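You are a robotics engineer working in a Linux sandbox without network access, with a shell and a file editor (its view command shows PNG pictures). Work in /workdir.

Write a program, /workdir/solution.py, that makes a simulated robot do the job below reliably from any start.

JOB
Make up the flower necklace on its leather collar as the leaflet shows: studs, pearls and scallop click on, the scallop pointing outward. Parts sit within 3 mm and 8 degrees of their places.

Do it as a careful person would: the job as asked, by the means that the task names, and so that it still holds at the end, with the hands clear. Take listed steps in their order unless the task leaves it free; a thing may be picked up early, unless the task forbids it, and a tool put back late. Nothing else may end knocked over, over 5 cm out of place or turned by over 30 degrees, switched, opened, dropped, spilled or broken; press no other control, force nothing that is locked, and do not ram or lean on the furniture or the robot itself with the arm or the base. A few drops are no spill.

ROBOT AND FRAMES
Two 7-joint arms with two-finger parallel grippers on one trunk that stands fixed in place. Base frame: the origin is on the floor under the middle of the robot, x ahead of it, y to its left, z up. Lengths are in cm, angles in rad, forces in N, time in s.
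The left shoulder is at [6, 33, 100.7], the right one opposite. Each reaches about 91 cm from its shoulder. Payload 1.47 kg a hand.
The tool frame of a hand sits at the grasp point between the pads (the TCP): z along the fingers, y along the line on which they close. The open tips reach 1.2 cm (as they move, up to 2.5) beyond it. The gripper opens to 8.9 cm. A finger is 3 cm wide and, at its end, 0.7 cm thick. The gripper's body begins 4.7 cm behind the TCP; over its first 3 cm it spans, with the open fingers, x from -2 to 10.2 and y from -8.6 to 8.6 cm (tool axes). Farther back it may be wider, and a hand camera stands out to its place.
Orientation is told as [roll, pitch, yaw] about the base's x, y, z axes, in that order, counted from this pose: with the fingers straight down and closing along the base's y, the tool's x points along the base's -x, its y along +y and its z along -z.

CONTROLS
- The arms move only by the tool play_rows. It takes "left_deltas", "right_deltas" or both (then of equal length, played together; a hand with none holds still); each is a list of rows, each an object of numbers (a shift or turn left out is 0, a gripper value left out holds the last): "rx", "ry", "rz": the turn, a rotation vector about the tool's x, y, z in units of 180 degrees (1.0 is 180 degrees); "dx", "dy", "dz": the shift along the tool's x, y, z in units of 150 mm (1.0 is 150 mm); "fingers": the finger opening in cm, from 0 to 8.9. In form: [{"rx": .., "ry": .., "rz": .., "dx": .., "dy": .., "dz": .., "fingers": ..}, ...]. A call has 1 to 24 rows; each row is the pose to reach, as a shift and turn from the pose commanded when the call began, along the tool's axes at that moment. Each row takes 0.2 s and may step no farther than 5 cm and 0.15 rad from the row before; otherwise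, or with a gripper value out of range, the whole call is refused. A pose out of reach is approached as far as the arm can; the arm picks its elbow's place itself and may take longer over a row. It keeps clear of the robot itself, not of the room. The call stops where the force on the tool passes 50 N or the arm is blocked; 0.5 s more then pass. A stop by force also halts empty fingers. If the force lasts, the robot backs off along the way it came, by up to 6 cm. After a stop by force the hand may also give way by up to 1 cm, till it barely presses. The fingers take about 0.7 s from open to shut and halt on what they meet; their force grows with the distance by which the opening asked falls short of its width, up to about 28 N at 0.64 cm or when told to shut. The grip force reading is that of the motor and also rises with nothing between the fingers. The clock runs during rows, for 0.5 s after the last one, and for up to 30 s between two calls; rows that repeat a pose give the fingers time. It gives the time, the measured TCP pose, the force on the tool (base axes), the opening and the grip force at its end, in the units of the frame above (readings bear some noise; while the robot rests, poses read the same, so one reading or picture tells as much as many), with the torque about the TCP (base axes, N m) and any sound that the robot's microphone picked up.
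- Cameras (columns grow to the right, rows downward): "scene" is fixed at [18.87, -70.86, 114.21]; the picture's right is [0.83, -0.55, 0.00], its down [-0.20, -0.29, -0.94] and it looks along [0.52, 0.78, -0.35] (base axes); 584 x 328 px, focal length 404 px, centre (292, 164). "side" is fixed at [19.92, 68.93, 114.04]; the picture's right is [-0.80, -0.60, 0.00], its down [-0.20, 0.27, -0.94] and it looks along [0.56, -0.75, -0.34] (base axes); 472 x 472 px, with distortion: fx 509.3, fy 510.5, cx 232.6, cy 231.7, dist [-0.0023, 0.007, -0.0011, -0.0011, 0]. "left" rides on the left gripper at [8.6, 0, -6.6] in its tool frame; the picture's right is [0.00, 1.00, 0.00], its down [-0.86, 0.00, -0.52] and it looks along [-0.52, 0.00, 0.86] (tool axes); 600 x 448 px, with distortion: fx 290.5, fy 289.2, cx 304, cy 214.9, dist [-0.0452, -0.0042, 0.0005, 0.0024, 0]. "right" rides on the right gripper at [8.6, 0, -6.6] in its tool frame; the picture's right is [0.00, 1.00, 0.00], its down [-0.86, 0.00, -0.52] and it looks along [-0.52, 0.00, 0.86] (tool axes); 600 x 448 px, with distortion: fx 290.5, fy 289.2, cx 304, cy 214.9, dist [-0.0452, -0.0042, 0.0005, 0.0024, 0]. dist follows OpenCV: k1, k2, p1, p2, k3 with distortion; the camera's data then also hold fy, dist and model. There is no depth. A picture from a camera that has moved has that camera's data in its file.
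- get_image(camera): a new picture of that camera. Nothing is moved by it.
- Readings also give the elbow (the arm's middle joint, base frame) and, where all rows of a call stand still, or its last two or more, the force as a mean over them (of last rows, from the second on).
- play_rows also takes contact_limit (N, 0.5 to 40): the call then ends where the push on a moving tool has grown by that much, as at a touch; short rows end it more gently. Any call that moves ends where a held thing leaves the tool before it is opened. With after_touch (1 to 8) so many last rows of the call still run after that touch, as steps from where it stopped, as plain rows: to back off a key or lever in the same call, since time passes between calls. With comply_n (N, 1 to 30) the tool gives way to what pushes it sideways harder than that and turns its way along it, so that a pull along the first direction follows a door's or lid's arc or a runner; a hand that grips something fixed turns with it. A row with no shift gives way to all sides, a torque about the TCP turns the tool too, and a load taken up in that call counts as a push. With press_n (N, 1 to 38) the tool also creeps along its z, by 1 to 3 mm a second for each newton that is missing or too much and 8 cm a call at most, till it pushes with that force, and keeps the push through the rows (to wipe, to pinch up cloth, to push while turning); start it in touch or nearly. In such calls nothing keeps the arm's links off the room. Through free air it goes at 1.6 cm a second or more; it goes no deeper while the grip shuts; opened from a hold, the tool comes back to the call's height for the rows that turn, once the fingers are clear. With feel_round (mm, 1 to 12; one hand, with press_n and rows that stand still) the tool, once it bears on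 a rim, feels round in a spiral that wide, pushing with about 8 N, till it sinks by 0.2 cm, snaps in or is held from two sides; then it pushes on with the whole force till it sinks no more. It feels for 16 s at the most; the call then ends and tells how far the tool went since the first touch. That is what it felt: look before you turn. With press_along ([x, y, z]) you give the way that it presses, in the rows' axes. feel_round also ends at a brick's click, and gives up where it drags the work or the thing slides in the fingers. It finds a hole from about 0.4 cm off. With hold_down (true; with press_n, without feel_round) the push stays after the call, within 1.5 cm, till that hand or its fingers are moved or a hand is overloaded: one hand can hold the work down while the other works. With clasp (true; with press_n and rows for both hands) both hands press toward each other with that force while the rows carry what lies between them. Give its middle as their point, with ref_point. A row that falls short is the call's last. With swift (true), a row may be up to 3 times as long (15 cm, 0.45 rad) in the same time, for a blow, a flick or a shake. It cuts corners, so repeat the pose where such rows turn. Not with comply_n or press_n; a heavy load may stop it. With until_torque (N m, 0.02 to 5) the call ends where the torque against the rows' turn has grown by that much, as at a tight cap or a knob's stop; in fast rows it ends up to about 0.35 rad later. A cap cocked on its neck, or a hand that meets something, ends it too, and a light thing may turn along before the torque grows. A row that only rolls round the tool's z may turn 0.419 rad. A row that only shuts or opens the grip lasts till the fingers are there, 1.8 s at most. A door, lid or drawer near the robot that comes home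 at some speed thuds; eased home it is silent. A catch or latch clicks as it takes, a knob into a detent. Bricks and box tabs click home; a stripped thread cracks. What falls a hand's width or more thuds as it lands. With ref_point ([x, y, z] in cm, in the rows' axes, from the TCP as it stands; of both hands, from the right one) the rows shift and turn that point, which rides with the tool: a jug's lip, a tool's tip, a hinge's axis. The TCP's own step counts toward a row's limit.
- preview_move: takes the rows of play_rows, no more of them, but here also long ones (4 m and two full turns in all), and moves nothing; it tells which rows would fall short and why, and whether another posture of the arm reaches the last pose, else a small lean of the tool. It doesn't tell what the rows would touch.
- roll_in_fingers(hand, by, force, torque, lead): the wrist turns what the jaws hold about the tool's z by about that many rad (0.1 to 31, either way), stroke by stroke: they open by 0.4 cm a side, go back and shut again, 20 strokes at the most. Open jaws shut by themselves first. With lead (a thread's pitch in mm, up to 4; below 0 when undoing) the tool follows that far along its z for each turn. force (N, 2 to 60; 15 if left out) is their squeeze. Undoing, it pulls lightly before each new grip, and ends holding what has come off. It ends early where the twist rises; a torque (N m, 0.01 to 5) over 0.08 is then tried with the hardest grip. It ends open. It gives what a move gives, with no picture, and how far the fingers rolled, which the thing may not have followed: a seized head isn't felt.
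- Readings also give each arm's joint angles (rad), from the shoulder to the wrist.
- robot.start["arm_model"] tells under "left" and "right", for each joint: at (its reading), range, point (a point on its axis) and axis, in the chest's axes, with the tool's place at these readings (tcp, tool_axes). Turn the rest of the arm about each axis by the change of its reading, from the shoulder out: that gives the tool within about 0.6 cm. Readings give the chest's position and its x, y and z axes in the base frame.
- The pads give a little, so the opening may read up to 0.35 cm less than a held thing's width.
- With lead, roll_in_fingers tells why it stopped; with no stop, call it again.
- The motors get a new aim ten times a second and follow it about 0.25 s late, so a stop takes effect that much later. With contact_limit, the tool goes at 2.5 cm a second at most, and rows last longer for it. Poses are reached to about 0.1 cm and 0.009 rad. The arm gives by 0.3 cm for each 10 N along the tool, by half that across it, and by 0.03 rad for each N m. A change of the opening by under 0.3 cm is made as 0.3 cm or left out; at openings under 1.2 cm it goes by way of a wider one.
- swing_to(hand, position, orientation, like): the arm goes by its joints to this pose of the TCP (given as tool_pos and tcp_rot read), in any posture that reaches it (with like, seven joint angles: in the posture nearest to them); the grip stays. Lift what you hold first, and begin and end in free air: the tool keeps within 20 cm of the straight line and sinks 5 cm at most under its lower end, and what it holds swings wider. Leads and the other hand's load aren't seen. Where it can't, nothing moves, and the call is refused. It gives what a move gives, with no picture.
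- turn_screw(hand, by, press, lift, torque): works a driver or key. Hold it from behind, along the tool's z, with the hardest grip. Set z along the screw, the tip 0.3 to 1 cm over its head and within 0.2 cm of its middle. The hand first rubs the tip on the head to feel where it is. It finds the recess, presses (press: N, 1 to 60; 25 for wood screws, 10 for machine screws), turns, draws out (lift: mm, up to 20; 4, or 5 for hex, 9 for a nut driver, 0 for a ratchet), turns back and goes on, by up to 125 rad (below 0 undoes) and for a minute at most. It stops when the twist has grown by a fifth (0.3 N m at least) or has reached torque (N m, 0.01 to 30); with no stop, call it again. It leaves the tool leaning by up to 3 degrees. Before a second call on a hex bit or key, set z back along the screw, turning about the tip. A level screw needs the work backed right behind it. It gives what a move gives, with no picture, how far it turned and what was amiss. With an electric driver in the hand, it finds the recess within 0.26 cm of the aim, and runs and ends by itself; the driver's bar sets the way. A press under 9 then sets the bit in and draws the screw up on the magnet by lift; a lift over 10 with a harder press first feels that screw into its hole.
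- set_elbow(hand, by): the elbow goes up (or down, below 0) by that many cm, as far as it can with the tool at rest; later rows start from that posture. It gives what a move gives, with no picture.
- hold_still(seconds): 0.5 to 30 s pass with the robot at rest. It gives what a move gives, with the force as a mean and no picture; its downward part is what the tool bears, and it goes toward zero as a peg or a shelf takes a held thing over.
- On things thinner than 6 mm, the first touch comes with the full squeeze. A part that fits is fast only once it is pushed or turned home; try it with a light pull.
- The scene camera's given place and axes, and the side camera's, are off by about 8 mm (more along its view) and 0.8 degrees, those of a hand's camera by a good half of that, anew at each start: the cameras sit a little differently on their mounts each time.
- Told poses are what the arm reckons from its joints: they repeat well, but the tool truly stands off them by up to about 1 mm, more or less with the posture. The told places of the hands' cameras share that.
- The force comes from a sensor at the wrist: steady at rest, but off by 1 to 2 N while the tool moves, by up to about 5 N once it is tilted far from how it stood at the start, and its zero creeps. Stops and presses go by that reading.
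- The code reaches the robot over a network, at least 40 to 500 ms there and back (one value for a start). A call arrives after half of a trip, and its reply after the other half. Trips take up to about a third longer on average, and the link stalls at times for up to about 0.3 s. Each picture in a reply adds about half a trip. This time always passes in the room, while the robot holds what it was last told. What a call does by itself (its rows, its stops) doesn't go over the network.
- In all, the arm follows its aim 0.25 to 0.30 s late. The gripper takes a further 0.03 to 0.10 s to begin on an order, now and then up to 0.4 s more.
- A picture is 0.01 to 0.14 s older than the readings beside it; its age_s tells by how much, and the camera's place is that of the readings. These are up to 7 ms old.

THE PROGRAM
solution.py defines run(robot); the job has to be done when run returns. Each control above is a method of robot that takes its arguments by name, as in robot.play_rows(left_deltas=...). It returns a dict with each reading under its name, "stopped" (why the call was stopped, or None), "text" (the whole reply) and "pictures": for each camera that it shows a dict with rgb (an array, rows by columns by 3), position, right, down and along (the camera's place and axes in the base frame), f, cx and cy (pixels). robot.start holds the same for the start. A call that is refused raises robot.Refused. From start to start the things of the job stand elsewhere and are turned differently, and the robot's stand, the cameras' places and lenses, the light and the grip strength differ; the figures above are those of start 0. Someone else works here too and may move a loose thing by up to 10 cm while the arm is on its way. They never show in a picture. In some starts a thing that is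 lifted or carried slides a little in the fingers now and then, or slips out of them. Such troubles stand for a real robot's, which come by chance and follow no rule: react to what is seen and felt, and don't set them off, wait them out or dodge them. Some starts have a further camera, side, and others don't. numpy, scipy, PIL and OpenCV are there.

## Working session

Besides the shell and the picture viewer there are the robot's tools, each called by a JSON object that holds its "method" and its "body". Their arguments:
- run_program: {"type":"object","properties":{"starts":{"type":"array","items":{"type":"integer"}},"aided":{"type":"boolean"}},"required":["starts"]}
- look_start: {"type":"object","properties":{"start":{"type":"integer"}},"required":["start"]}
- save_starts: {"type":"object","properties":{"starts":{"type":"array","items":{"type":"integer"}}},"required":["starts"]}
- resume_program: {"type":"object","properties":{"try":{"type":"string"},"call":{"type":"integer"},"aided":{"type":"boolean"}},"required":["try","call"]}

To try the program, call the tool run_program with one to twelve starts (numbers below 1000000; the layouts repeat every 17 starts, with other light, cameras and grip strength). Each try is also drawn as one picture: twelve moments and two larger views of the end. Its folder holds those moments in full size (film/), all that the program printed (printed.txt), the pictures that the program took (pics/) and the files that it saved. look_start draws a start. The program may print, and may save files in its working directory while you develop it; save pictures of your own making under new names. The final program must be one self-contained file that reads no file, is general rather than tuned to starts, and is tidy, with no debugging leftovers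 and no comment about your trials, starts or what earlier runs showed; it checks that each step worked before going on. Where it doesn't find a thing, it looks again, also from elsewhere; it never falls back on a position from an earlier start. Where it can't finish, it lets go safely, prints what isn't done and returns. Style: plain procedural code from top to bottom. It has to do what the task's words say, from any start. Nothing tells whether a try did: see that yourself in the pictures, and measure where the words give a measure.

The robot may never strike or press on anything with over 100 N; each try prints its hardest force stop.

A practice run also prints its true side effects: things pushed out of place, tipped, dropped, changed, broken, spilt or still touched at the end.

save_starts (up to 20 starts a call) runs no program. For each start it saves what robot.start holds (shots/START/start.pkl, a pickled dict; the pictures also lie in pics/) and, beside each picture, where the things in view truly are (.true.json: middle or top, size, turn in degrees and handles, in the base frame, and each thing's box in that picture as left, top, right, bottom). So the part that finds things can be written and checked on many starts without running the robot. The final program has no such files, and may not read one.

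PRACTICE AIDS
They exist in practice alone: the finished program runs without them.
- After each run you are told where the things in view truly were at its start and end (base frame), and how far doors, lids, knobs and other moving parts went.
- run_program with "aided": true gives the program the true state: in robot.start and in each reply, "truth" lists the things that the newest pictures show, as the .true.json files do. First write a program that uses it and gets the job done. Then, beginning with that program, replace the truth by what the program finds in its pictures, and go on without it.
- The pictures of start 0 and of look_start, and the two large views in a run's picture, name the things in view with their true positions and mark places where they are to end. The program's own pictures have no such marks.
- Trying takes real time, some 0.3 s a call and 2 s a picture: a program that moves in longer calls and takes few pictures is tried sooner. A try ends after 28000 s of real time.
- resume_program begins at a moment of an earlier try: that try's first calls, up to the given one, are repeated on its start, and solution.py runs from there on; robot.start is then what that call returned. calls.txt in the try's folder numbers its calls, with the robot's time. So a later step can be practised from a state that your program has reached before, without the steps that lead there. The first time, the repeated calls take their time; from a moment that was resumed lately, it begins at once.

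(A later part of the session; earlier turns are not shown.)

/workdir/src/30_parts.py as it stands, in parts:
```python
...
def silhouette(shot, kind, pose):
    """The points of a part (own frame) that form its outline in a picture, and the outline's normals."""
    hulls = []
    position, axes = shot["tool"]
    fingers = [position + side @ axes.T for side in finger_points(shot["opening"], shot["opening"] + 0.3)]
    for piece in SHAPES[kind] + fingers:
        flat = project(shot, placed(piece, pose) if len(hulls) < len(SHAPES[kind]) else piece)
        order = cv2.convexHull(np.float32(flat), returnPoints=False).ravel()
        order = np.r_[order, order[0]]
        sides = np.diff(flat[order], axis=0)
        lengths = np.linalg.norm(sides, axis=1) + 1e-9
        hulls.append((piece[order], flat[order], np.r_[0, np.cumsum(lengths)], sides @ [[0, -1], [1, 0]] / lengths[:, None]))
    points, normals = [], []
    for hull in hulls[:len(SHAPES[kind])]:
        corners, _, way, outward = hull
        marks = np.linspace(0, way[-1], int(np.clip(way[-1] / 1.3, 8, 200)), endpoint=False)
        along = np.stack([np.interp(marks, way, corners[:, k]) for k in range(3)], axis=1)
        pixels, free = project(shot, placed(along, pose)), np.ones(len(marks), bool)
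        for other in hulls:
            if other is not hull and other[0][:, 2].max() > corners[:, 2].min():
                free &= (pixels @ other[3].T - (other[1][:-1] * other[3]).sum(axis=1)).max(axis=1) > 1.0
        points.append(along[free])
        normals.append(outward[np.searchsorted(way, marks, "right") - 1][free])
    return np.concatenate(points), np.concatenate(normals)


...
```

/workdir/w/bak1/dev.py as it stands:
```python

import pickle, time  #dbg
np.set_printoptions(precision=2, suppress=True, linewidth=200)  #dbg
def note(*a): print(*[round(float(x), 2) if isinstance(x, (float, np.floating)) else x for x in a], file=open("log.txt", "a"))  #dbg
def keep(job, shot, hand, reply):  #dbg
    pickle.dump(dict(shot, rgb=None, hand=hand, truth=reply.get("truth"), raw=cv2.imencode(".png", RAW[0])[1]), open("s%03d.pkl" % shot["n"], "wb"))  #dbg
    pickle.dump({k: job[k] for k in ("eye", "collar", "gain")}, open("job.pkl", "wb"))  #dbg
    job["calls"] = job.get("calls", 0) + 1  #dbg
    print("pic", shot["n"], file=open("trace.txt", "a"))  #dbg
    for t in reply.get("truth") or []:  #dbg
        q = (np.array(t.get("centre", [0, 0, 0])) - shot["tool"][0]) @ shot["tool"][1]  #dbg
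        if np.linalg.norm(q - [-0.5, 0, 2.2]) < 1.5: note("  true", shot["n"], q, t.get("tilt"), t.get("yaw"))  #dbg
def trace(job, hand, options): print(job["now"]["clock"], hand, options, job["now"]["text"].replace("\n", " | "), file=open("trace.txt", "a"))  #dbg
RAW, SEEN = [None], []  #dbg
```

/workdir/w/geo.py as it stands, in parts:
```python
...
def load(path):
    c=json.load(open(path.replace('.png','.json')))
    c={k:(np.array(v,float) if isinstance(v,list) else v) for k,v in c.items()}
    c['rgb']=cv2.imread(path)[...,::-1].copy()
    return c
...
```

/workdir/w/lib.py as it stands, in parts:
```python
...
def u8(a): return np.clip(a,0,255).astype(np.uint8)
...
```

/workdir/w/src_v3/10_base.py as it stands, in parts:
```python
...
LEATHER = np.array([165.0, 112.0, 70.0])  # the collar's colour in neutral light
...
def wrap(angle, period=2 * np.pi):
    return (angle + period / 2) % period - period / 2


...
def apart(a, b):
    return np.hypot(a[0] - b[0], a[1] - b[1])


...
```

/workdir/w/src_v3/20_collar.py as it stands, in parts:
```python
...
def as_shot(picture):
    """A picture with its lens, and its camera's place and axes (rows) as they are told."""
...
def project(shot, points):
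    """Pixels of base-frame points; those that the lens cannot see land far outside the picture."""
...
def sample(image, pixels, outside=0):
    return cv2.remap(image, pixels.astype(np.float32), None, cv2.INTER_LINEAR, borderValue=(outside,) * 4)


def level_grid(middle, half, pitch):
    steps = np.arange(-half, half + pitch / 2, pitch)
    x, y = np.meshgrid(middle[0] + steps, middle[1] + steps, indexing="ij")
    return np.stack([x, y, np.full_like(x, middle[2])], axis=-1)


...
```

{"method": "run_program", "body": {"starts": [3113,3114,3115,3116,3117,3118,3119,3120,3121,3122,3123,3124]}}

```text
start 3113: the program ran to its end; ended at 855 s after 431 calls; force stops 0; side effects: none; picture: runs/028_start3113/film.png
truly, at the start (base frame, cm): resin flower middle [68.6, 27.7, 75.2], turned -90.0 degrees; resin flower middle [76.9, -26.1, 75.2], turned -67.0 degrees; resin flower middle [61.6, 21.2, 75.2], turned -56.0 degrees; resin flower middle [75.5, 34.1, 75.2], turned -39.0 degrees; resin flower middle [64.4, -40.3, 75.2], turned -16.0 degrees; turquoise stud middle [61.5, 34.0, 75.5], turned -90.0 degrees; turquoise stud middle [68.6, 21.3, 75.5], turned -90.0 degrees; turquoise stud middle [63.0, -27.6, 75.5], turned -84.0 degrees; turquoise stud middle [70.7, -33.2, 75.5], turned -84.0 degrees; turquoise stud middle [77.6, -32.4, 75.5], turned -84.0 degrees; pearl middle [61.6, 27.6, 75.4], turned -90.0 degrees; pearl middle [68.5, 34.1, 75.4], turned -90.0 degrees; pearl middle [75.6, 21.3, 75.4], turned -90.0 degrees; pearl middle [63.7, -33.9, 75.4], turned -84.0 degrees; pearl middle [70.0, -26.8, 75.4], turned -84.0 degrees; pearl middle [78.3, -38.8, 75.4], turned -84.0 degrees
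truly, at the end (base frame, cm): resin flower middle [67.5, -3.0, 76.0], turned -90.0 degrees; resin flower middle [69.3, -7.9, 76.0], turned -90.0 degrees; resin flower middle [69.4, 2.0, 76.0], turned -90.0 degrees; resin flower middle [73.7, 4.6, 76.0], turned -89.0 degrees; resin flower middle [73.6, -10.7, 76.0], turned 30.0 degrees; turquoise stud middle [69.3, 1.9, 77.2], turned -112.0 degrees; turquoise stud middle [73.7, 4.6, 77.2], turned -102.0 degrees; turquoise stud middle [69.3, -7.9, 77.2], turned -69.0 degrees; turquoise stud middle [73.6, -10.7, 77.2], turned -69.0 degrees; turquoise stud middle [67.5, -3.0, 77.2], turned -60.0 degrees; pearl middle [65.1, 0.6, 76.3], turned -134.0 degrees; pearl middle [70.0, 5.5, 76.3], turned -31.0 degrees; pearl middle [77.0, 3.8, 76.3], turned -104.0 degrees; pearl middle [65.0, -6.6, 76.3], turned -32.0 degrees; pearl middle [76.9, -9.9, 76.3], turned -31.0 degrees; pearl middle [69.8, -11.5, 76.3], turned -136.0 degrees
The necklace is made up.

start 3114: the program ran to its end; ended at 736 s after 421 calls; force stops 0; side effects: none; picture: runs/028_start3114/film.png
truly, at the start (base frame, cm): resin flower middle [75.9, 24.4, 75.2], turned -88.0 degrees; resin flower middle [77.6, -28.3, 75.2], turned -90.0 degrees; resin flower middle [69.1, 17.8, 75.2], turned -54.0 degrees; resin flower middle [82.6, 31.1, 75.2], turned -37.0 degrees; resin flower middle [60.6, -36.6, 75.2], turned -39.0 degrees; turquoise stud middle [68.6, 30.6, 75.5], turned -88.0 degrees; turquoise stud middle [76.1, 18.1, 75.5], turned -88.0 degrees; turquoise stud middle [64.2, -24.3, 75.5], turned -107.0 degrees; turquoise stud middle [69.1, -32.5, 75.5], turned -107.0 degrees; turquoise stud middle [75.8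, -34.5, 75.5], turned -107.0 degrees; pearl middle [68.9, 24.2, 75.4], turned -88.0 degrees; pearl middle [75.6, 30.8, 75.4], turned -88.0 degrees; pearl middle [83.1, 18.3, 75.4], turned -88.0 degrees; pearl middle [62.4, -30.5, 75.4], turned -107.0 degrees; pearl middle [70.9, -26.3, 75.4], turned -107.0 degrees; pearl middle [74.0, -40.6, 75.4], turned -107.0 degrees
truly, at the end (base frame, cm): resin flower middle [67.5, -3.0, 76.0], turned -90.0 degrees; resin flower middle [69.3, -8.0, 76.0], turned -91.0 degrees; resin flower middle [69.4, 1.9, 76.0], turned -89.0 degrees; resin flower middle [73.7, 4.5, 76.0], turned -90.0 degrees; resin flower middle [73.5, -10.7, 76.0], turned 31.0 degrees; turquoise stud middle [73.7, 4.5, 77.2], turned -111.0 degrees; turquoise stud middle [69.3, 1.9, 77.2], turned -94.0 degrees; turquoise stud middle [67.5, -3.0, 77.2], turned -91.0 degrees; turquoise stud middle [69.2, -8.0, 77.2], turned -87.0 degrees; turquoise stud middle [73.5, -10.7, 77.2], turned -98.0 degrees; pearl middle [70.0, 5.5, 76.3], turned -23.0 degrees; pearl middle [77.0, 3.8, 76.3], turned -148.0 degrees; pearl middle [65.1, 0.6, 76.3], turned -108.0 degrees; pearl middle [65.0, -6.6, 76.3], turned -54.0 degrees; pearl middle [76.9, -9.9, 76.3], turned -54.0 degrees; pearl middle [69.8, -11.5, 76.3], turned -162.0 degrees
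The necklace is made up.

start 3115: the program ran to its end; ended at 830 s after 473 calls; force stops 0; side effects: none; picture: runs/028_start3115/film.png
truly, at the start (base frame, cm): resin flower middle [67.7, 25.8, 75.2], turned -92.0 degrees; resin flower middle [73.5, -25.3, 75.2], turned -80.0 degrees; resin flower middle [60.5, 19.7, 75.2], turned -58.0 degrees; resin flower middle [75.0, 31.9, 75.2], turned -41.0 degrees; resin flower middle [58.1, -36.4, 75.2], turned -29.0 degrees; turquoise stud middle [61.0, 32.5, 75.5], turned -92.0 degrees; turquoise stud middle [67.5, 19.4, 75.5], turned -92.0 degrees; turquoise stud middle [59.6, -23.7, 75.5], turned -97.0 degrees; turquoise stud middle [65.8, -30.8, 75.5], turned -97.0 degrees; turquoise stud middle [72.7, -31.7, 75.5], turned -97.0 degrees; pearl middle [60.8, 26.1, 75.4], turned -92.0 degrees; pearl middle [68.0, 32.2, 75.4], turned -92.0 degrees; pearl middle [74.5, 19.1, 75.4], turned -92.0 degrees; pearl middle [58.8, -30.0, 75.4], turned -97.0 degrees; pearl middle [66.5, -24.5, 75.4], turned -97.0 degrees; pearl middle [72.0, -38.0, 75.4], turned -97.0 degrees
truly, at the end (base frame, cm): resin flower middle [67.4, -3.1, 76.0], turned -90.0 degrees; resin flower middle [69.2, -8.0, 76.0], turned -90.0 degrees; resin flower middle [69.2, 1.8, 76.0], turned -90.0 degrees; resin flower middle [73.6, 4.5, 76.0], turned -90.0 degrees; resin flower middle [73.5, -10.8, 76.0], turned 30.0 degrees; turquoise stud middle [69.2, 1.8, 77.2], turned -152.0 degrees; turquoise stud middle [73.5, 4.5, 77.2], turned -99.0 degrees; turquoise stud middle [67.4, -3.1, 77.2], turned -76.0 degrees; turquoise stud middle [69.2, -8.1, 77.2], turned -78.0 degrees; turquoise stud middle [73.5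, -10.8, 77.2], turned -84.0 degrees; pearl middle [69.8, 5.4, 76.3], turned -6.0 degrees; pearl middle [76.8, 3.7, 76.3], turned -152.0 degrees; pearl middle [65.0, 0.5, 76.3], turned -130.0 degrees; pearl middle [64.9, -6.7, 76.3], turned -45.0 degrees; pearl middle [76.8, -10.0, 76.3], turned -44.0 degrees; pearl middle [69.8, -11.6, 76.3], turned -149.0 degrees
The necklace is made up.

start 3116: the program ran to its end; ended at 748 s after 422 calls; force stops 0; side effects: none; picture: runs/028_start3116/film.png
truly, at the start (base frame, cm): resin flower middle [75.9, 26.6, 75.2], turned -92.0 degrees; resin flower middle [73.2, -25.1, 75.2], turned -62.0 degrees; resin flower middle [68.7, 20.4, 75.2], turned -58.0 degrees; resin flower middle [83.1, 32.8, 75.2], turned -41.0 degrees; resin flower middle [61.9, -40.3, 75.2], turned -11.0 degrees; turquoise stud middle [69.1, 33.2, 75.5], turned -92.0 degrees; turquoise stud middle [75.7, 20.2, 75.5], turned -92.0 degrees; turquoise stud middle [59.5, -27.7, 75.5], turned -79.0 degrees; turquoise stud middle [67.5, -32.7, 75.5], turned -79.0 degrees; turquoise stud middle [74.4, -31.4, 75.5], turned -79.0 degrees; pearl middle [68.9, 26.8, 75.4], turned -92.0 degrees; pearl middle [76.1, 33.0, 75.4], turned -92.0 degrees; pearl middle [82.7, 20.0, 75.4], turned -92.0 degrees; pearl middle [60.7, -34.0, 75.4], turned -79.0 degrees; pearl middle [66.3, -26.4, 75.4], turned -79.0 degrees; pearl middle [75.6, -37.6, 75.4], turned -79.0 degrees
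truly, at the end (base frame, cm): resin flower middle [67.3, -2.9, 76.0], turned -90.0 degrees; resin flower middle [69.1, -7.8, 76.0], turned -90.0 degrees; resin flower middle [69.1, 2.0, 76.0], turned -89.0 degrees; resin flower middle [73.5, 4.6, 76.0], turned -90.0 degrees; resin flower middle [73.4, -10.6, 76.0], turned 32.0 degrees; turquoise stud middle [73.4, 4.7, 77.2], turned -115.0 degrees; turquoise stud middle [69.1, 2.0, 77.2], turned -110.0 degrees; turquoise stud middle [67.3, -2.9, 77.2], turned -58.0 degrees; turquoise stud middle [69.1, -7.9, 77.2], turned -57.0 degrees; turquoise stud middle [73.4, -10.5, 77.2], turned -64.0 degrees; pearl middle [69.7, 5.6, 76.3], turned -15.0 degrees; pearl middle [76.7, 3.9, 76.3], turned -143.0 degrees; pearl middle [64.8, 0.7, 76.3], turned -118.0 degrees; pearl middle [64.8, -6.5, 76.3], turned -23.0 degrees; pearl middle [76.7, -9.8, 76.3], turned -27.0 degrees; pearl middle [69.7, -11.4, 76.3], turned -130.0 degrees
The necklace is made up.

start 3117: the program ran to its end; ended at 790 s after 428 calls; force stops 0; side effects: none; picture: runs/028_start3117/film.png
truly, at the start (base frame, cm): resin flower middle [66.6, 27.3, 75.2], turned -80.0 degrees; resin flower middle [80.2, -28.1, 75.2], turned -89.0 degrees; resin flower middle [60.8, 19.8, 75.2], turned -46.0 degrees; resin flower middle [72.4, 34.8, 75.2], turned -29.0 degrees; resin flower middle [63.2, -36.4, 75.2], turned -38.0 degrees; turquoise stud middle [58.6, 32.4, 75.5], turned -80.0 degrees; turquoise stud middle [67.7, 21.0, 75.5], turned -80.0 degrees; turquoise stud middle [66.8, -24.1, 75.5], turned -106.0 degrees; turquoise stud middle [71.7, -32.3, 75.5], turned -106.0 degrees; turquoise stud middle [78.5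, -34.2, 75.5], turned -106.0 degrees; pearl middle [59.7, 26.1, 75.4], turned -80.0 degrees; pearl middle [65.5, 33.6, 75.4], turned -80.0 degrees; pearl middle [74.6, 22.1, 75.4], turned -80.0 degrees; pearl middle [65.0, -30.3, 75.4], turned -106.0 degrees; pearl middle [73.5, -26.1, 75.4], turned -106.0 degrees; pearl middle [76.7, -40.4, 75.4], turned -106.0 degrees
truly, at the end (base frame, cm): resin flower middle [67.4, -3.1, 76.0], turned -90.0 degrees; resin flower middle [69.2, -8.0, 76.0], turned -90.0 degrees; resin flower middle [69.3, 1.9, 76.0], turned -90.0 degrees; resin flower middle [73.6, 4.5, 76.0], turned -90.0 degrees; resin flower middle [73.4, -10.8, 76.0], turned 32.0 degrees; turquoise stud middle [69.2, 1.9, 77.2], turned -102.0 degrees; turquoise stud middle [73.6, 4.5, 77.2], turned -91.0 degrees; turquoise stud middle [69.1, -8.0, 77.2], turned -92.0 degrees; turquoise stud middle [73.4, -10.7, 77.2], turned -92.0 degrees; turquoise stud middle [67.4, -3.1, 77.2], turned -78.0 degrees; pearl middle [65.0, 0.5, 76.3], turned -125.0 degrees; pearl middle [69.9, 5.4, 76.3], turned -20.0 degrees; pearl middle [76.9, 3.7, 76.3], turned -133.0 degrees; pearl middle [64.9, -6.6, 76.3], turned -61.0 degrees; pearl middle [76.8, -10.0, 76.3], turned -55.0 degrees; pearl middle [69.7, -11.6, 76.3], turned -163.0 degrees
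The necklace is made up.

start 3118: the program ran to its end; ended at 751 s after 451 calls; force stops 0; side effects: none; picture: runs/028_start3118/film.png
truly, at the start (base frame, cm): resin flower middle [69.8, 24.4, 75.2], turned -98.0 degrees; resin flower middle [77.1, -27.3, 75.2], turned -59.0 degrees; resin flower middle [62.0, 19.0, 75.2], turned -64.0 degrees; resin flower middle [77.6, 29.9, 75.2], turned -47.0 degrees; resin flower middle [66.6, -43.2, 75.2], turned -8.0 degrees; turquoise stud middle [63.7, 31.7, 75.5], turned -98.0 degrees; turquoise stud middle [69.0, 18.1, 75.5], turned -98.0 degrees; turquoise stud middle [63.5, -30.7, 75.5], turned -76.0 degrees; turquoise stud middle [71.8, -35.2, 75.5], turned -76.0 degrees; turquoise stud middle [78.6, -33.5, 75.5], turned -76.0 degrees; pearl middle [62.9, 25.4, 75.4], turned -98.0 degrees; pearl middle [70.7, 30.8, 75.4], turned -98.0 degrees; pearl middle [75.9, 17.2, 75.4], turned -98.0 degrees; pearl middle [65.1, -36.9, 75.4], turned -76.0 degrees; pearl middle [70.3, -29.0, 75.4], turned -76.0 degrees; pearl middle [80.2, -39.7, 75.4], turned -76.0 degrees
truly, at the end (base frame, cm): resin flower middle [67.4, -3.0, 76.0], turned -91.0 degrees; resin flower middle [69.1, -8.0, 76.0], turned -91.0 degrees; resin flower middle [69.2, 1.9, 76.0], turned -90.0 degrees; resin flower middle [73.6, 4.5, 76.0], turned -91.0 degrees; resin flower middle [73.4, -10.7, 76.0], turned 90.0 degrees; turquoise stud middle [73.6, 4.5, 77.2], turned -121.0 degrees; turquoise stud middle [69.2, 1.9, 77.2], turned -105.0 degrees; turquoise stud middle [69.1, -8.0, 77.2], turned -53.0 degrees; turquoise stud middle [73.4, -10.7, 77.2], turned -72.0 degrees; turquoise stud middle [67.3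, -3.0, 77.2], turned -45.0 degrees; pearl middle [69.9, 5.5, 76.3], turned -32.0 degrees; pearl middle [76.9, 3.7, 76.3], turned -160.0 degrees; pearl middle [65.0, 0.6, 76.3], turned -131.0 degrees; pearl middle [64.9, -6.5, 76.3], turned -18.0 degrees; pearl middle [69.6, -11.5, 76.3], turned -138.0 degrees; scallop pendant middle [62.3, -2.9, 76.1], turned -93.0 degrees
The necklace is made up.

start 3119: the program ran to its end; ended at 770 s after 435 calls; force stops 0; side effects: none; picture: runs/028_start3119/film.png
truly, at the start (base frame, cm): resin flower middle [69.2, 24.9, 75.2], turned -90.0 degrees; resin flower middle [74.4, -26.4, 75.2], turned -77.0 degrees; resin flower middle [62.2, 18.5, 75.2], turned -56.0 degrees; resin flower middle [76.2, 31.3, 75.2], turned -39.0 degrees; resin flower middle [59.5, -38.2, 75.2], turned -26.0 degrees; turquoise stud middle [62.2, 31.3, 75.5], turned -90.0 degrees; turquoise stud middle [69.2, 18.5, 75.5], turned -90.0 degrees; turquoise stud middle [60.4, -25.4, 75.5], turned -94.0 degrees; turquoise stud middle [66.9, -32.3, 75.5], turned -94.0 degrees; turquoise stud middle [73.9, -32.8, 75.5], turned -94.0 degrees; pearl middle [62.2, 24.9, 75.4], turned -90.0 degrees; pearl middle [69.2, 31.3, 75.4], turned -90.0 degrees; pearl middle [76.2, 18.5, 75.4], turned -90.0 degrees; pearl middle [59.9, -31.8, 75.4], turned -94.0 degrees; pearl middle [67.4, -25.9, 75.4], turned -94.0 degrees; pearl middle [73.4, -39.2, 75.4], turned -94.0 degrees
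truly, at the end (base frame, cm): resin flower middle [67.5, -2.9, 76.0], turned -91.0 degrees; resin flower middle [69.2, -7.9, 76.0], turned -91.0 degrees; resin flower middle [69.4, 2.0, 76.0], turned -91.0 degrees; resin flower middle [73.8, 4.6, 76.0], turned -91.0 degrees; resin flower middle [73.4, -10.7, 76.0], turned 30.0 degrees; turquoise stud middle [73.7, 4.6, 77.2], turned -114.0 degrees; turquoise stud middle [69.3, 2.0, 77.2], turned -98.0 degrees; turquoise stud middle [67.4, -2.9, 77.2], turned -78.0 degrees; turquoise stud middle [69.1, -7.9, 77.2], turned -76.0 degrees; turquoise stud middle [73.4, -10.6, 77.2], turned -87.0 degrees; pearl middle [65.1, 0.7, 76.3], turned -124.0 degrees; pearl middle [77.0, 3.7, 76.3], turned -151.0 degrees; pearl middle [70.0, 5.5, 76.3], turned -21.0 degrees; pearl middle [64.9, -6.4, 76.3], turned -43.0 degrees; pearl middle [76.7, -10.0, 76.3], turned -44.0 degrees; pearl middle [69.7, -11.4, 76.3], turned -148.0 degrees
The necklace is made up.

start 3120: the program ran to its end; ended at 849 s after 424 calls; force stops 0; side effects: none; picture: runs/028_start3120/film.png
truly, at the start (base frame, cm): resin flower middle [74.2, 28.7, 75.2], turned -86.0 degrees; resin flower middle [72.8, -26.1, 75.2], turned -71.0 degrees; resin flower middle [67.8, 21.8, 75.2], turned -52.0 degrees; resin flower middle [80.7, 35.6, 75.2], turned -35.0 degrees; resin flower middle [59.2, -39.3, 75.2], turned -20.0 degrees; turquoise stud middle [66.8, 34.5, 75.5], turned -86.0 degrees; turquoise stud middle [74.7, 22.3, 75.5], turned -86.0 degrees; turquoise stud middle [58.8, -26.5, 75.5], turned -88.0 degrees; turquoise stud middle [66.0, -32.7, 75.5], turned -88.0 degrees; turquoise stud middle [73.0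, -32.5, 75.5], turned -88.0 degrees; pearl middle [67.3, 28.2, 75.4], turned -86.0 degrees; pearl middle [73.8, 35.1, 75.4], turned -86.0 degrees; pearl middle [81.7, 22.9, 75.4], turned -86.0 degrees; pearl middle [59.0, -32.9, 75.4], turned -88.0 degrees; pearl middle [65.8, -26.3, 75.4], turned -88.0 degrees; pearl middle [73.2, -38.9, 75.4], turned -88.0 degrees
truly, at the end (base frame, cm): resin flower middle [67.3, -3.0, 76.0], turned -90.0 degrees; resin flower middle [69.1, -8.0, 76.0], turned -90.0 degrees; resin flower middle [69.2, 1.9, 76.0], turned -90.0 degrees; resin flower middle [73.4, 4.5, 76.0], turned -90.0 degrees; resin flower middle [73.4, -10.7, 76.0], turned 30.0 degrees; turquoise stud middle [69.1, 1.9, 77.2], turned -108.0 degrees; turquoise stud middle [73.4, 4.5, 77.2], turned -96.0 degrees; turquoise stud middle [67.3, -3.0, 77.2], turned -71.0 degrees; turquoise stud middle [69.0, -8.0, 77.2], turned -66.0 degrees; turquoise stud middle [73.3, -10.7, 77.2], turned -75.0 degrees; pearl middle [69.7, 5.4, 76.3], turned -18.0 degrees; pearl middle [76.7, 3.7, 76.3], turned -140.0 degrees; pearl middle [64.8, 0.6, 76.3], turned -125.0 degrees; pearl middle [76.6, -10.0, 76.3], turned -29.0 degrees; pearl middle [64.8, -6.6, 76.3], turned -44.0 degrees; pearl middle [69.6, -11.5, 76.3], turned -135.0 degrees
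The necklace is made up.

start 3121: the program ran to its end; ended at 711 s after 432 calls; force stops 0; side effects: none; picture: runs/028_start3121/film.png
truly, at the start (base frame, cm): resin flower middle [70.3, 26.3, 75.2], turned -75.0 degrees; resin flower middle [76.0, -32.2, 75.2], turned -94.0 degrees; resin flower middle [65.2, 18.3, 75.2], turned -41.0 degrees; resin flower middle [75.4, 34.3, 75.2], turned -24.0 degrees; resin flower middle [58.4, -39.3, 75.2], turned -43.0 degrees; turquoise stud middle [61.9, 30.6, 75.5], turned -75.0 degrees; turquoise stud middle [72.0, 20.1, 75.5], turned -75.0 degrees; turquoise stud middle [62.9, -27.3, 75.5], turned -111.0 degrees; turquoise stud middle [67.2, -35.7, 75.5], turned -111.0 degrees; turquoise stud middle [73.8, -38.2, 75.5], turned -111.0 degrees; pearl middle [63.5, 24.4, 75.4], turned -75.0 degrees; pearl middle [68.6, 32.5, 75.4], turned -75.0 degrees; pearl middle [78.7, 22.0, 75.4], turned -75.0 degrees; pearl middle [60.7, -33.3, 75.4], turned -111.0 degrees; pearl middle [69.5, -29.7, 75.4], turned -111.0 degrees; pearl middle [71.5, -44.2, 75.4], turned -111.0 degrees
truly, at the end (base frame, cm): resin flower middle [67.3, -2.9, 76.0], turned -90.0 degrees; resin flower middle [69.0, -7.8, 76.0], turned -91.0 degrees; resin flower middle [69.2, 2.0, 76.0], turned -90.0 degrees; resin flower middle [73.5, 4.6, 76.0], turned -90.0 degrees; resin flower middle [73.3, -10.6, 76.0], turned 29.0 degrees; turquoise stud middle [69.1, 2.0, 77.2], turned -94.0 degrees; turquoise stud middle [73.5, 4.6, 77.2], turned -91.0 degrees; turquoise stud middle [67.2, -2.9, 77.2], turned -88.0 degrees; turquoise stud middle [69.0, -7.9, 77.2], turned -89.0 degrees; turquoise stud middle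 [73.2, -10.6, 77.2], turned -93.0 degrees; pearl middle [64.8, 0.7, 76.3], turned -121.0 degrees; pearl middle [69.8, 5.5, 76.3], turned -13.0 degrees; pearl middle [76.8, 3.8, 76.3], turned -128.0 degrees; pearl middle [64.7, -6.5, 76.3], turned -59.0 degrees; pearl middle [76.6, -9.9, 76.3], turned -46.0 degrees; scallop pendant middle [62.1, -2.8, 76.1], turned -91.0 degrees
The necklace is made up.

start 3122: the program ran to its end; ended at 966 s after 531 calls; force stops 0; side effects: none; picture: runs/028_start3122/film.png
truly, at the start (base frame, cm): resin flower middle [69.7, 26.4, 75.2], turned -79.0 degrees; resin flower middle [79.2, -28.6, 75.2], turned -81.0 degrees; resin flower middle [64.1, 18.7, 75.2], turned -45.0 degrees; resin flower middle [75.4, 34.0, 75.2], turned -28.0 degrees; resin flower middle [63.7, -39.4, 75.2], turned -30.0 degrees; turquoise stud middle [61.6, 31.3, 75.5], turned -79.0 degrees; turquoise stud middle [70.9, 20.1, 75.5], turned -79.0 degrees; turquoise stud middle [65.4, -26.8, 75.5], turned -98.0 degrees; turquoise stud middle [71.5, -34.0, 75.5], turned -98.0 degrees; turquoise stud middle [78.4, -34.9, 75.5], turned -98.0 degrees; pearl middle [62.9, 25.0, 75.4], turned -79.0 degrees; pearl middle [68.5, 32.6, 75.4], turned -79.0 degrees; pearl middle [77.8, 21.4, 75.4], turned -79.0 degrees; pearl middle [64.5, -33.1, 75.4], turned -98.0 degrees; pearl middle [72.3, -27.7, 75.4], turned -98.0 degrees; pearl middle [77.5, -41.3, 75.4], turned -98.0 degrees
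truly, at the end (base frame, cm): resin flower middle [67.4, -3.0, 76.0], turned -90.0 degrees; resin flower middle [69.2, -7.9, 76.0], turned -90.0 degrees; resin flower middle [69.2, 2.0, 76.0], turned -90.0 degrees; resin flower middle [73.5, 4.7, 76.0], turned -90.0 degrees; resin flower middle [73.4, -10.6, 76.0], turned 33.0 degrees; turquoise stud middle [69.1, 1.9, 77.2], turned -101.0 degrees; turquoise stud middle [73.5, 4.6, 77.2], turned -87.0 degrees; turquoise stud middle [69.1, -7.9, 77.2], turned -84.0 degrees; turquoise stud middle [73.4, -10.6, 77.2], turned -83.0 degrees; turquoise stud middle [67.3, -3.0, 77.2], turned -69.0 degrees; pearl middle [64.9, 0.6, 76.3], turned -124.0 degrees; pearl middle [69.8, 5.5, 76.3], turned -21.0 degrees; pearl middle [76.8, 3.8, 76.3], turned -131.0 degrees; pearl middle [64.9, -6.6, 76.3], turned -12.0 degrees; pearl middle [69.7, -11.5, 76.3], turned -166.0 degrees; pearl middle [76.7, -9.9, 76.3], turned 105.0 degrees
The necklace is made up.

start 3123: the program ran to its end; ended at 775 s after 423 calls; force stops 0; side effects: none; picture: runs/028_start3123/film.png
truly, at the start (base frame, cm): resin flower middle [67.0, 25.6, 75.2], turned -99.0 degrees; resin flower middle [76.7, -29.1, 75.2], turned -76.0 degrees; resin flower middle [59.1, 20.4, 75.2], turned -65.0 degrees; resin flower middle [74.9, 30.9, 75.2], turned -48.0 degrees; resin flower middle [62.0, -41.1, 75.2], turned -25.0 degrees; turquoise stud middle [61.0, 33.0, 75.5], turned -99.0 degrees; turquoise stud middle [66.0, 19.3, 75.5], turned -99.0 degrees; turquoise stud middle [62.7, -28.3, 75.5], turned -93.0 degrees; turquoise stud middle [69.4, -35.1, 75.5], turned -93.0 degrees; turquoise stud middle [76.4,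 -35.5, 75.5], turned -93.0 degrees; pearl middle [60.1, 26.7, 75.4], turned -99.0 degrees; pearl middle [68.0, 31.9, 75.4], turned -99.0 degrees; pearl middle [72.9, 18.2, 75.4], turned -99.0 degrees; pearl middle [62.4, -34.7, 75.4], turned -93.0 degrees; pearl middle [69.7, -28.7, 75.4], turned -93.0 degrees; pearl middle [76.0, -41.9, 75.4], turned -93.0 degrees
truly, at the end (base frame, cm): resin flower middle [67.5, -3.0, 76.0], turned -91.0 degrees; resin flower middle [69.3, -7.9, 76.0], turned -91.0 degrees; resin flower middle [69.3, 1.9, 76.0], turned -90.0 degrees; resin flower middle [73.7, 4.6, 76.0], turned -90.0 degrees; resin flower middle [73.5, -10.7, 76.0], turned 30.0 degrees; turquoise stud middle [69.4, 1.9, 77.2], turned -123.0 degrees; turquoise stud middle [73.7, 4.6, 77.2], turned -100.0 degrees; turquoise stud middle [67.5, -3.0, 77.2], turned -73.0 degrees; turquoise stud middle [69.2, -7.9, 77.2], turned -72.0 degrees; turquoise stud middle [73.5, -10.7, 77.2], turned -79.0 degrees; pearl middle [70.0, 5.5, 76.3], turned -32.0 degrees; pearl middle [77.0, 3.7, 76.3], turned -160.0 degrees; pearl middle [65.1, 0.7, 76.3], turned -138.0 degrees; pearl middle [65.0, -6.5, 76.3], turned -42.0 degrees; pearl middle [69.8, -11.5, 76.3], turned -162.0 degrees; pearl middle [76.8, -9.9, 76.3], turned -28.0 degrees
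The necklace is made up.

start 3124: the program ran to its end; ended at 726 s after 434 calls; force stops 0; side effects: none; picture: runs/028_start3124/film.png
truly, at the start (base frame, cm): resin flower middle [71.0, 27.5, 75.2], turned -98.0 degrees; resin flower middle [73.1, -26.8, 75.2], turned -73.0 degrees; resin flower middle [63.2, 22.1, 75.2], turned -64.0 degrees; resin flower middle [78.8, 32.9, 75.2], turned -47.0 degrees; resin flower middle [59.1, -39.5, 75.2], turned -22.0 degrees; turquoise stud middle [64.9, 34.7, 75.5], turned -98.0 degrees; turquoise stud middle [70.2, 21.1, 75.5], turned -98.0 degrees; turquoise stud middle [59.1, -26.7, 75.5], turned -90.0 degrees; turquoise stud middle [66.1, -33.1, 75.5], turned -90.0 degrees; turquoise stud middle [73.1, -33.2, 75.5], turned -90.0 degrees; pearl middle [64.1, 28.4, 75.4], turned -98.0 degrees; pearl middle [71.9, 33.8, 75.4], turned -98.0 degrees; pearl middle [77.1, 20.2, 75.4], turned -98.0 degrees; pearl middle [59.1, -33.1, 75.4], turned -90.0 degrees; pearl middle [66.1, -26.7, 75.4], turned -90.0 degrees; pearl middle [73.1, -39.6, 75.4], turned -90.0 degrees
truly, at the end (base frame, cm): resin flower middle [67.4, -3.1, 76.0], turned -91.0 degrees; resin flower middle [69.1, -8.0, 76.0], turned -90.0 degrees; resin flower middle [69.2, 1.9, 76.0], turned -90.0 degrees; resin flower middle [73.6, 4.5, 76.0], turned -90.0 degrees; resin flower middle [73.4, -10.8, 76.0], turned 30.0 degrees; turquoise stud middle [69.2, 1.9, 77.2], turned -124.0 degrees; turquoise stud middle [73.5, 4.5, 77.2], turned -113.0 degrees; turquoise stud middle [67.3, -3.0, 77.2], turned -77.0 degrees; turquoise stud middle [69.1, -8.0, 77.2], turned -69.0 degrees; turquoise stud middle [73.3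, -10.7, 77.2], turned -76.0 degrees; pearl middle [69.8, 5.4, 76.3], turned -31.0 degrees; pearl middle [76.8, 3.7, 76.3], turned -171.0 degrees; pearl middle [64.9, 0.6, 76.3], turned -143.0 degrees; pearl middle [76.7, -10.0, 76.3], turned -29.0 degrees; pearl middle [64.8, -6.6, 76.3], turned -54.0 degrees; pearl middle [69.6, -11.6, 76.3], turned -144.0 degrees
The necklace is made up.
```

```bash
cd /workdir/runs; ls 028_start3122; ls 028_start3122/pics | tail -4; ls 028_start3122/film | head -20; sed -n '100,104p' 028_start3122/calls.txt | cut -c1-260; python3 - <<'P'
import glob,cv2,json,numpy as np
ims=[]
for d in sorted(glob.glob('028_start*')):
    f=sorted(glob.glob(d+'/pics/*right*.png'))[-1]; im=cv2.imread(f)[20:380,90:510]
    cv2.putText(im,d[-4:],(5,20),0,.7,(255,255,255),2); ims.append(im)
cv2.imwrite('../w/a.png',np.vstack([np.hstack(ims[i:i+4]) for i in (0,4,8)]))
P
```

```text
calls.txt
film
film.png
pics
printed.txt
solution.py
582_right.json
582_right.png
584_right.json
584_right.png
00_0s.png
01_40s.png
02_78s.png
03_119s.png
04_171s.png
05_244s.png
06_303s.png
07_417s.png
08_578s.png
09_713s.png
10_835s.png
11_966s.png
100 176.2 s play_rows
101 176.3 s get_image
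102 178.1 s play_rows
103 181.9 s play_rows
104 186.3 s play_rows
```

View /workdir/w/a.png

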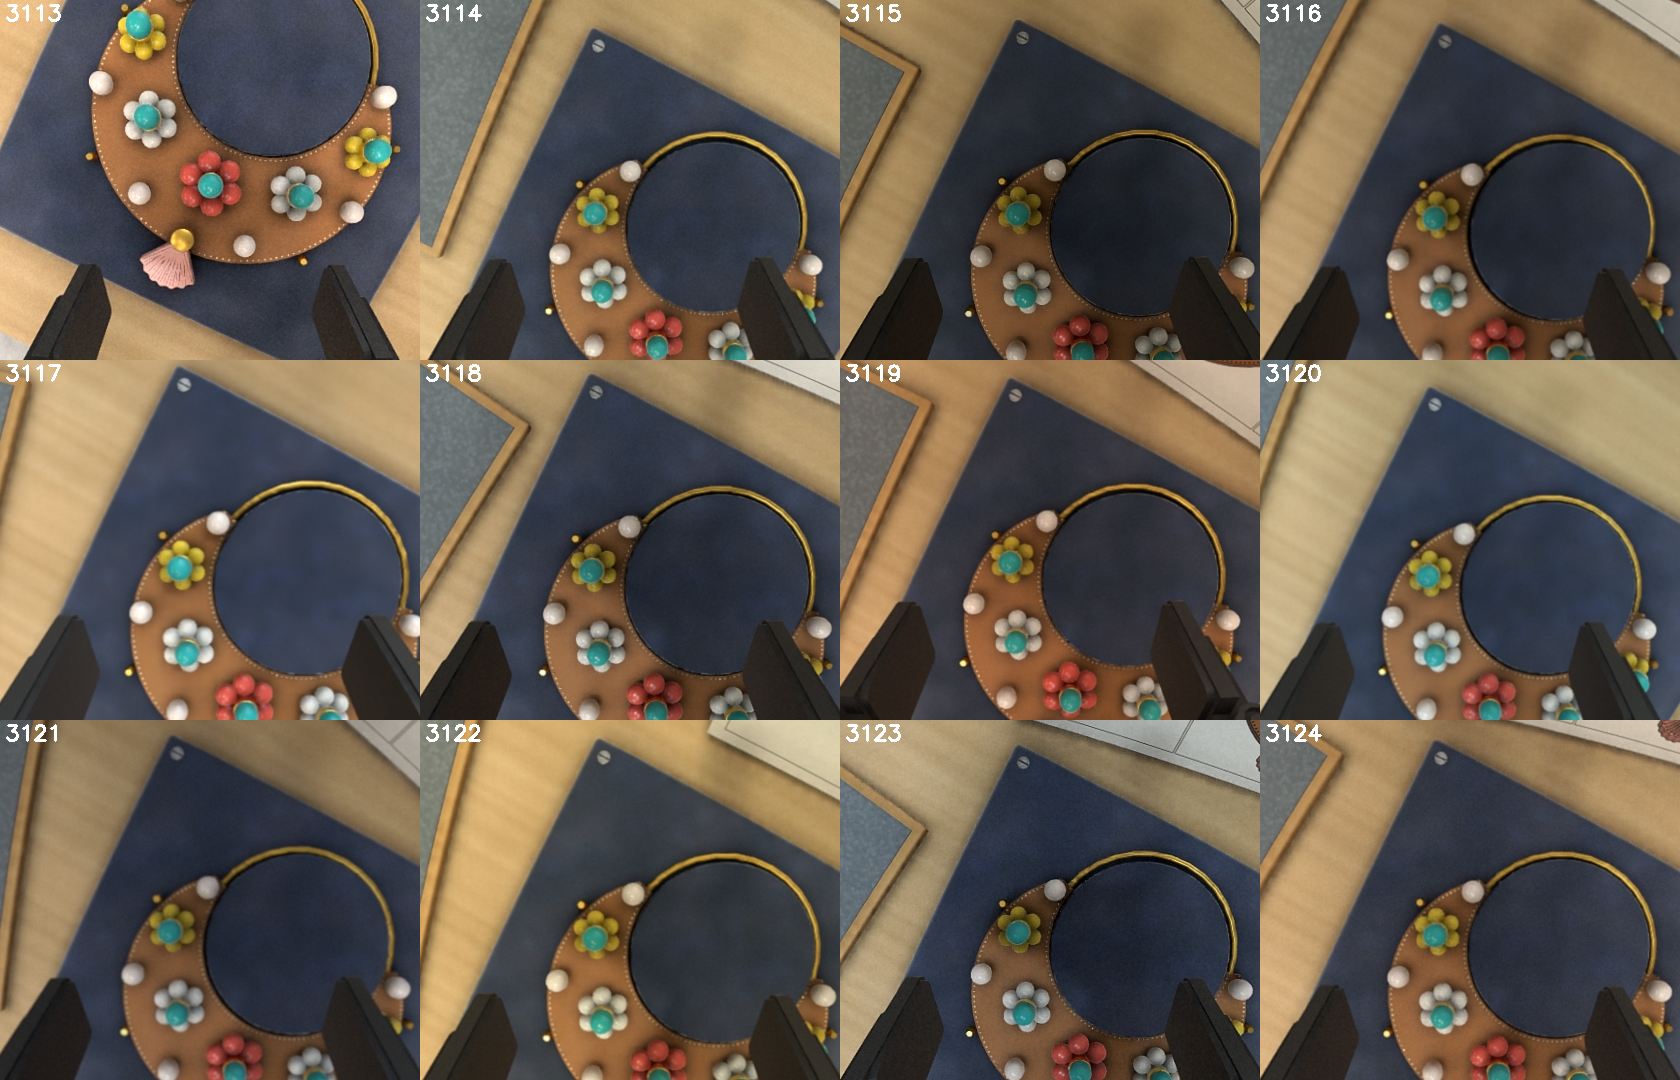

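```bash
cd /workdir/w; cat > chk.py <<'P'
from lib import *
import json
ims=[]
for d in sorted(glob.glob('/workdir/runs/%s*'%sys.argv[1])):
    best=None
    for f in sorted(glob.glob(d+'/pics/*right.png'))[-6:]:
        j=json.load(open(f[:-3]+'json'))
        if apart(j['position'],(67.7,-3))<3.5: best=(f,j)
    if not best: print(d,'no overview'); continue
    f,j=best; s=as_shot(dict(j,rgb=cv2.imread(f)[...,::-1]))
    g=level_grid([68.5,-3,76.2],11,0.05); im=sample(s['rgb'],project(s,g))
    t=np.log(cv2.GaussianBlur(im,(0,0),1.5)+8); lea=np.median(t[150:165,130:150].reshape(-1,3),0); t=t-lea+np.log(LEATHER+8)
    warm,gold=t[...,0]-t[...,1],t[...,1]-t[...,2]
    def blob(m,near,r):
        m=m&(np.hypot(g[...,0]-near[0],g[...,1]-near[1])<r); m=cv2.morphologyEx(np.uint8(m),cv2.MORPH_CLOSE,np.ones((5,5)))
        n,l,st,_=cv2.connectedComponentsWithStats(m); k=1+st[1:,4].argmax(); c=cv2.findContours(np.uint8(l==k),0,1)[0][0]
        m=cv2.fillConvexPoly(np.zeros(l.shape,np.uint8),cv2.convexHull(c),1)>0; return g[m][:,:2].mean(0),m
    fan,m=blob((warm>0.12)&(gold<0.22)&(t[...,0]>np.log(95)),(61.7,-3),2.6)
    cap,_=blob((gold>0.65)&(warm<0.45),(63.6,-3),1.6)
    red,_=blob((warm>0.62)&(gold<0.45),(67.4,-3),3)
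    a=np.degrees(wrap(np.arctan2(*(fan-cap)[::-1])-np.arctan2(*(cap-red)[::-1])))
    print(d[-4:],'red-cap %.2f (3.82)'%apart(red,cap),'fan-cap %.2f'%apart(fan,cap),'angle %.1f'%a)
    im=np.ascontiguousarray(u8(im)[::-1,::-1]); im=cv2.resize(im,(330,330),interpolation=cv2.INTER_AREA); cv2.putText(im,d[-4:],(130,40),0,.7,(255,255,255),2); ims.append(im)
ims+=[ims[0]*0]*(-len(ims)%4)
cv2.imwrite('a.png',np.vstack([np.hstack(ims[i:i+4]) for i in range(0,len(ims),4)])[...,::-1])
P
python3 chk.py 028
```

```text
3113 red-cap 3.54 (3.82) fan-cap 1.98 angle 0.6
3114 red-cap 3.73 (3.82) fan-cap 2.05 angle 0.7
3115 red-cap 4.22 (3.82) fan-cap 2.87 angle -6.3
3116 red-cap 3.85 (3.82) fan-cap 2.12 angle 0.2Traceback (most recent call last):
  File "/workdir/w/chk.py", line 18, in <module>
    fan,m=blob((warm>0.12)&(gold<0.22)&(t[...,0]>np.log(95)),(61.7,-3),2.6)
          ~~~~^^^^^^^^^^^^^^^^^^^^^^^^^^^^^^^^^^^^^^^^^^^^^^^^^^^^^^^^^^^^^
  File "/workdir/w/chk.py", line 16, in blob
    n,l,st,_=cv2.connectedComponentsWithStats(m); k=1+st[1:,4].argmax(); c=cv2.findContours(np.uint8(l==k),0,1)[0][0]
                                                      ~~~~~~~~~~~~~~~^^
ValueError: attempt to get argmax of an empty sequence
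```

View /workdir/w/a.png

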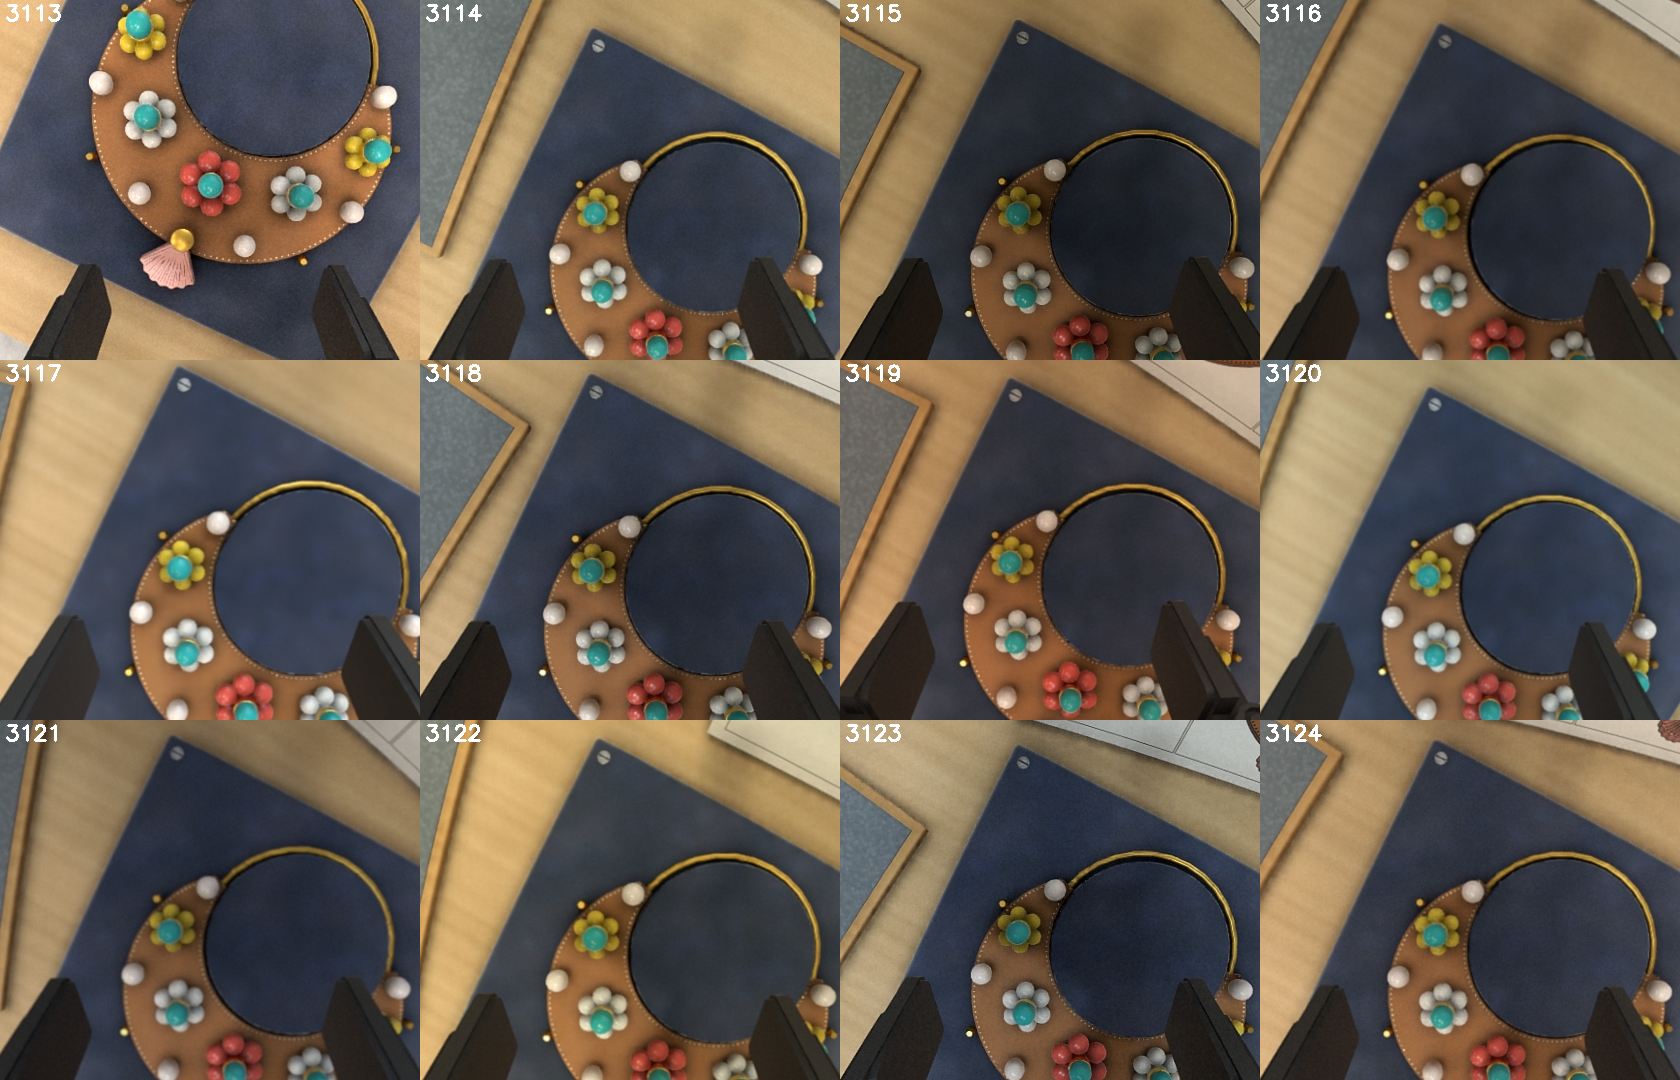

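```bash
cd /workdir/w; sed -i 's/lea=np.median(t\[150:165,130:150\].reshape(-1,3),0)/lea=np.median(t[(abs(np.hypot(g[...,0]-72,g[...,1]+3)-7.3)<0.8)\&(g[...,0]<70)],0)/' chk.py; python3 chk.py 028
```

```text
3113 red-cap 3.53 (3.82) fan-cap 1.97 angle 0.5
3114 red-cap 3.73 (3.82) fan-cap 2.05 angle 0.5
3115 red-cap 3.90 (3.82) fan-cap 2.11 angle -0.9
3116 red-cap 3.85 (3.82) fan-cap 2.13 angle 0.2
3117 red-cap 4.03 (3.82) fan-cap 2.15 angle -0.6
3118 red-cap 3.94 (3.82) fan-cap 2.17 angle -3.2
3119 red-cap 3.74 (3.82) fan-cap 2.06 angle 1.2
3120 red-cap 3.74 (3.82) fan-cap 2.08 angle -1.1
3121 red-cap 3.93 (3.82) fan-cap 2.17 angle 0.3
3122 red-cap 3.99 (3.82) fan-cap 2.20 angle 2.4
3123 red-cap 3.81 (3.82) fan-cap 2.05 angle -0.9
3124 red-cap 3.88 (3.82) fan-cap 2.14 angle 0.5
```

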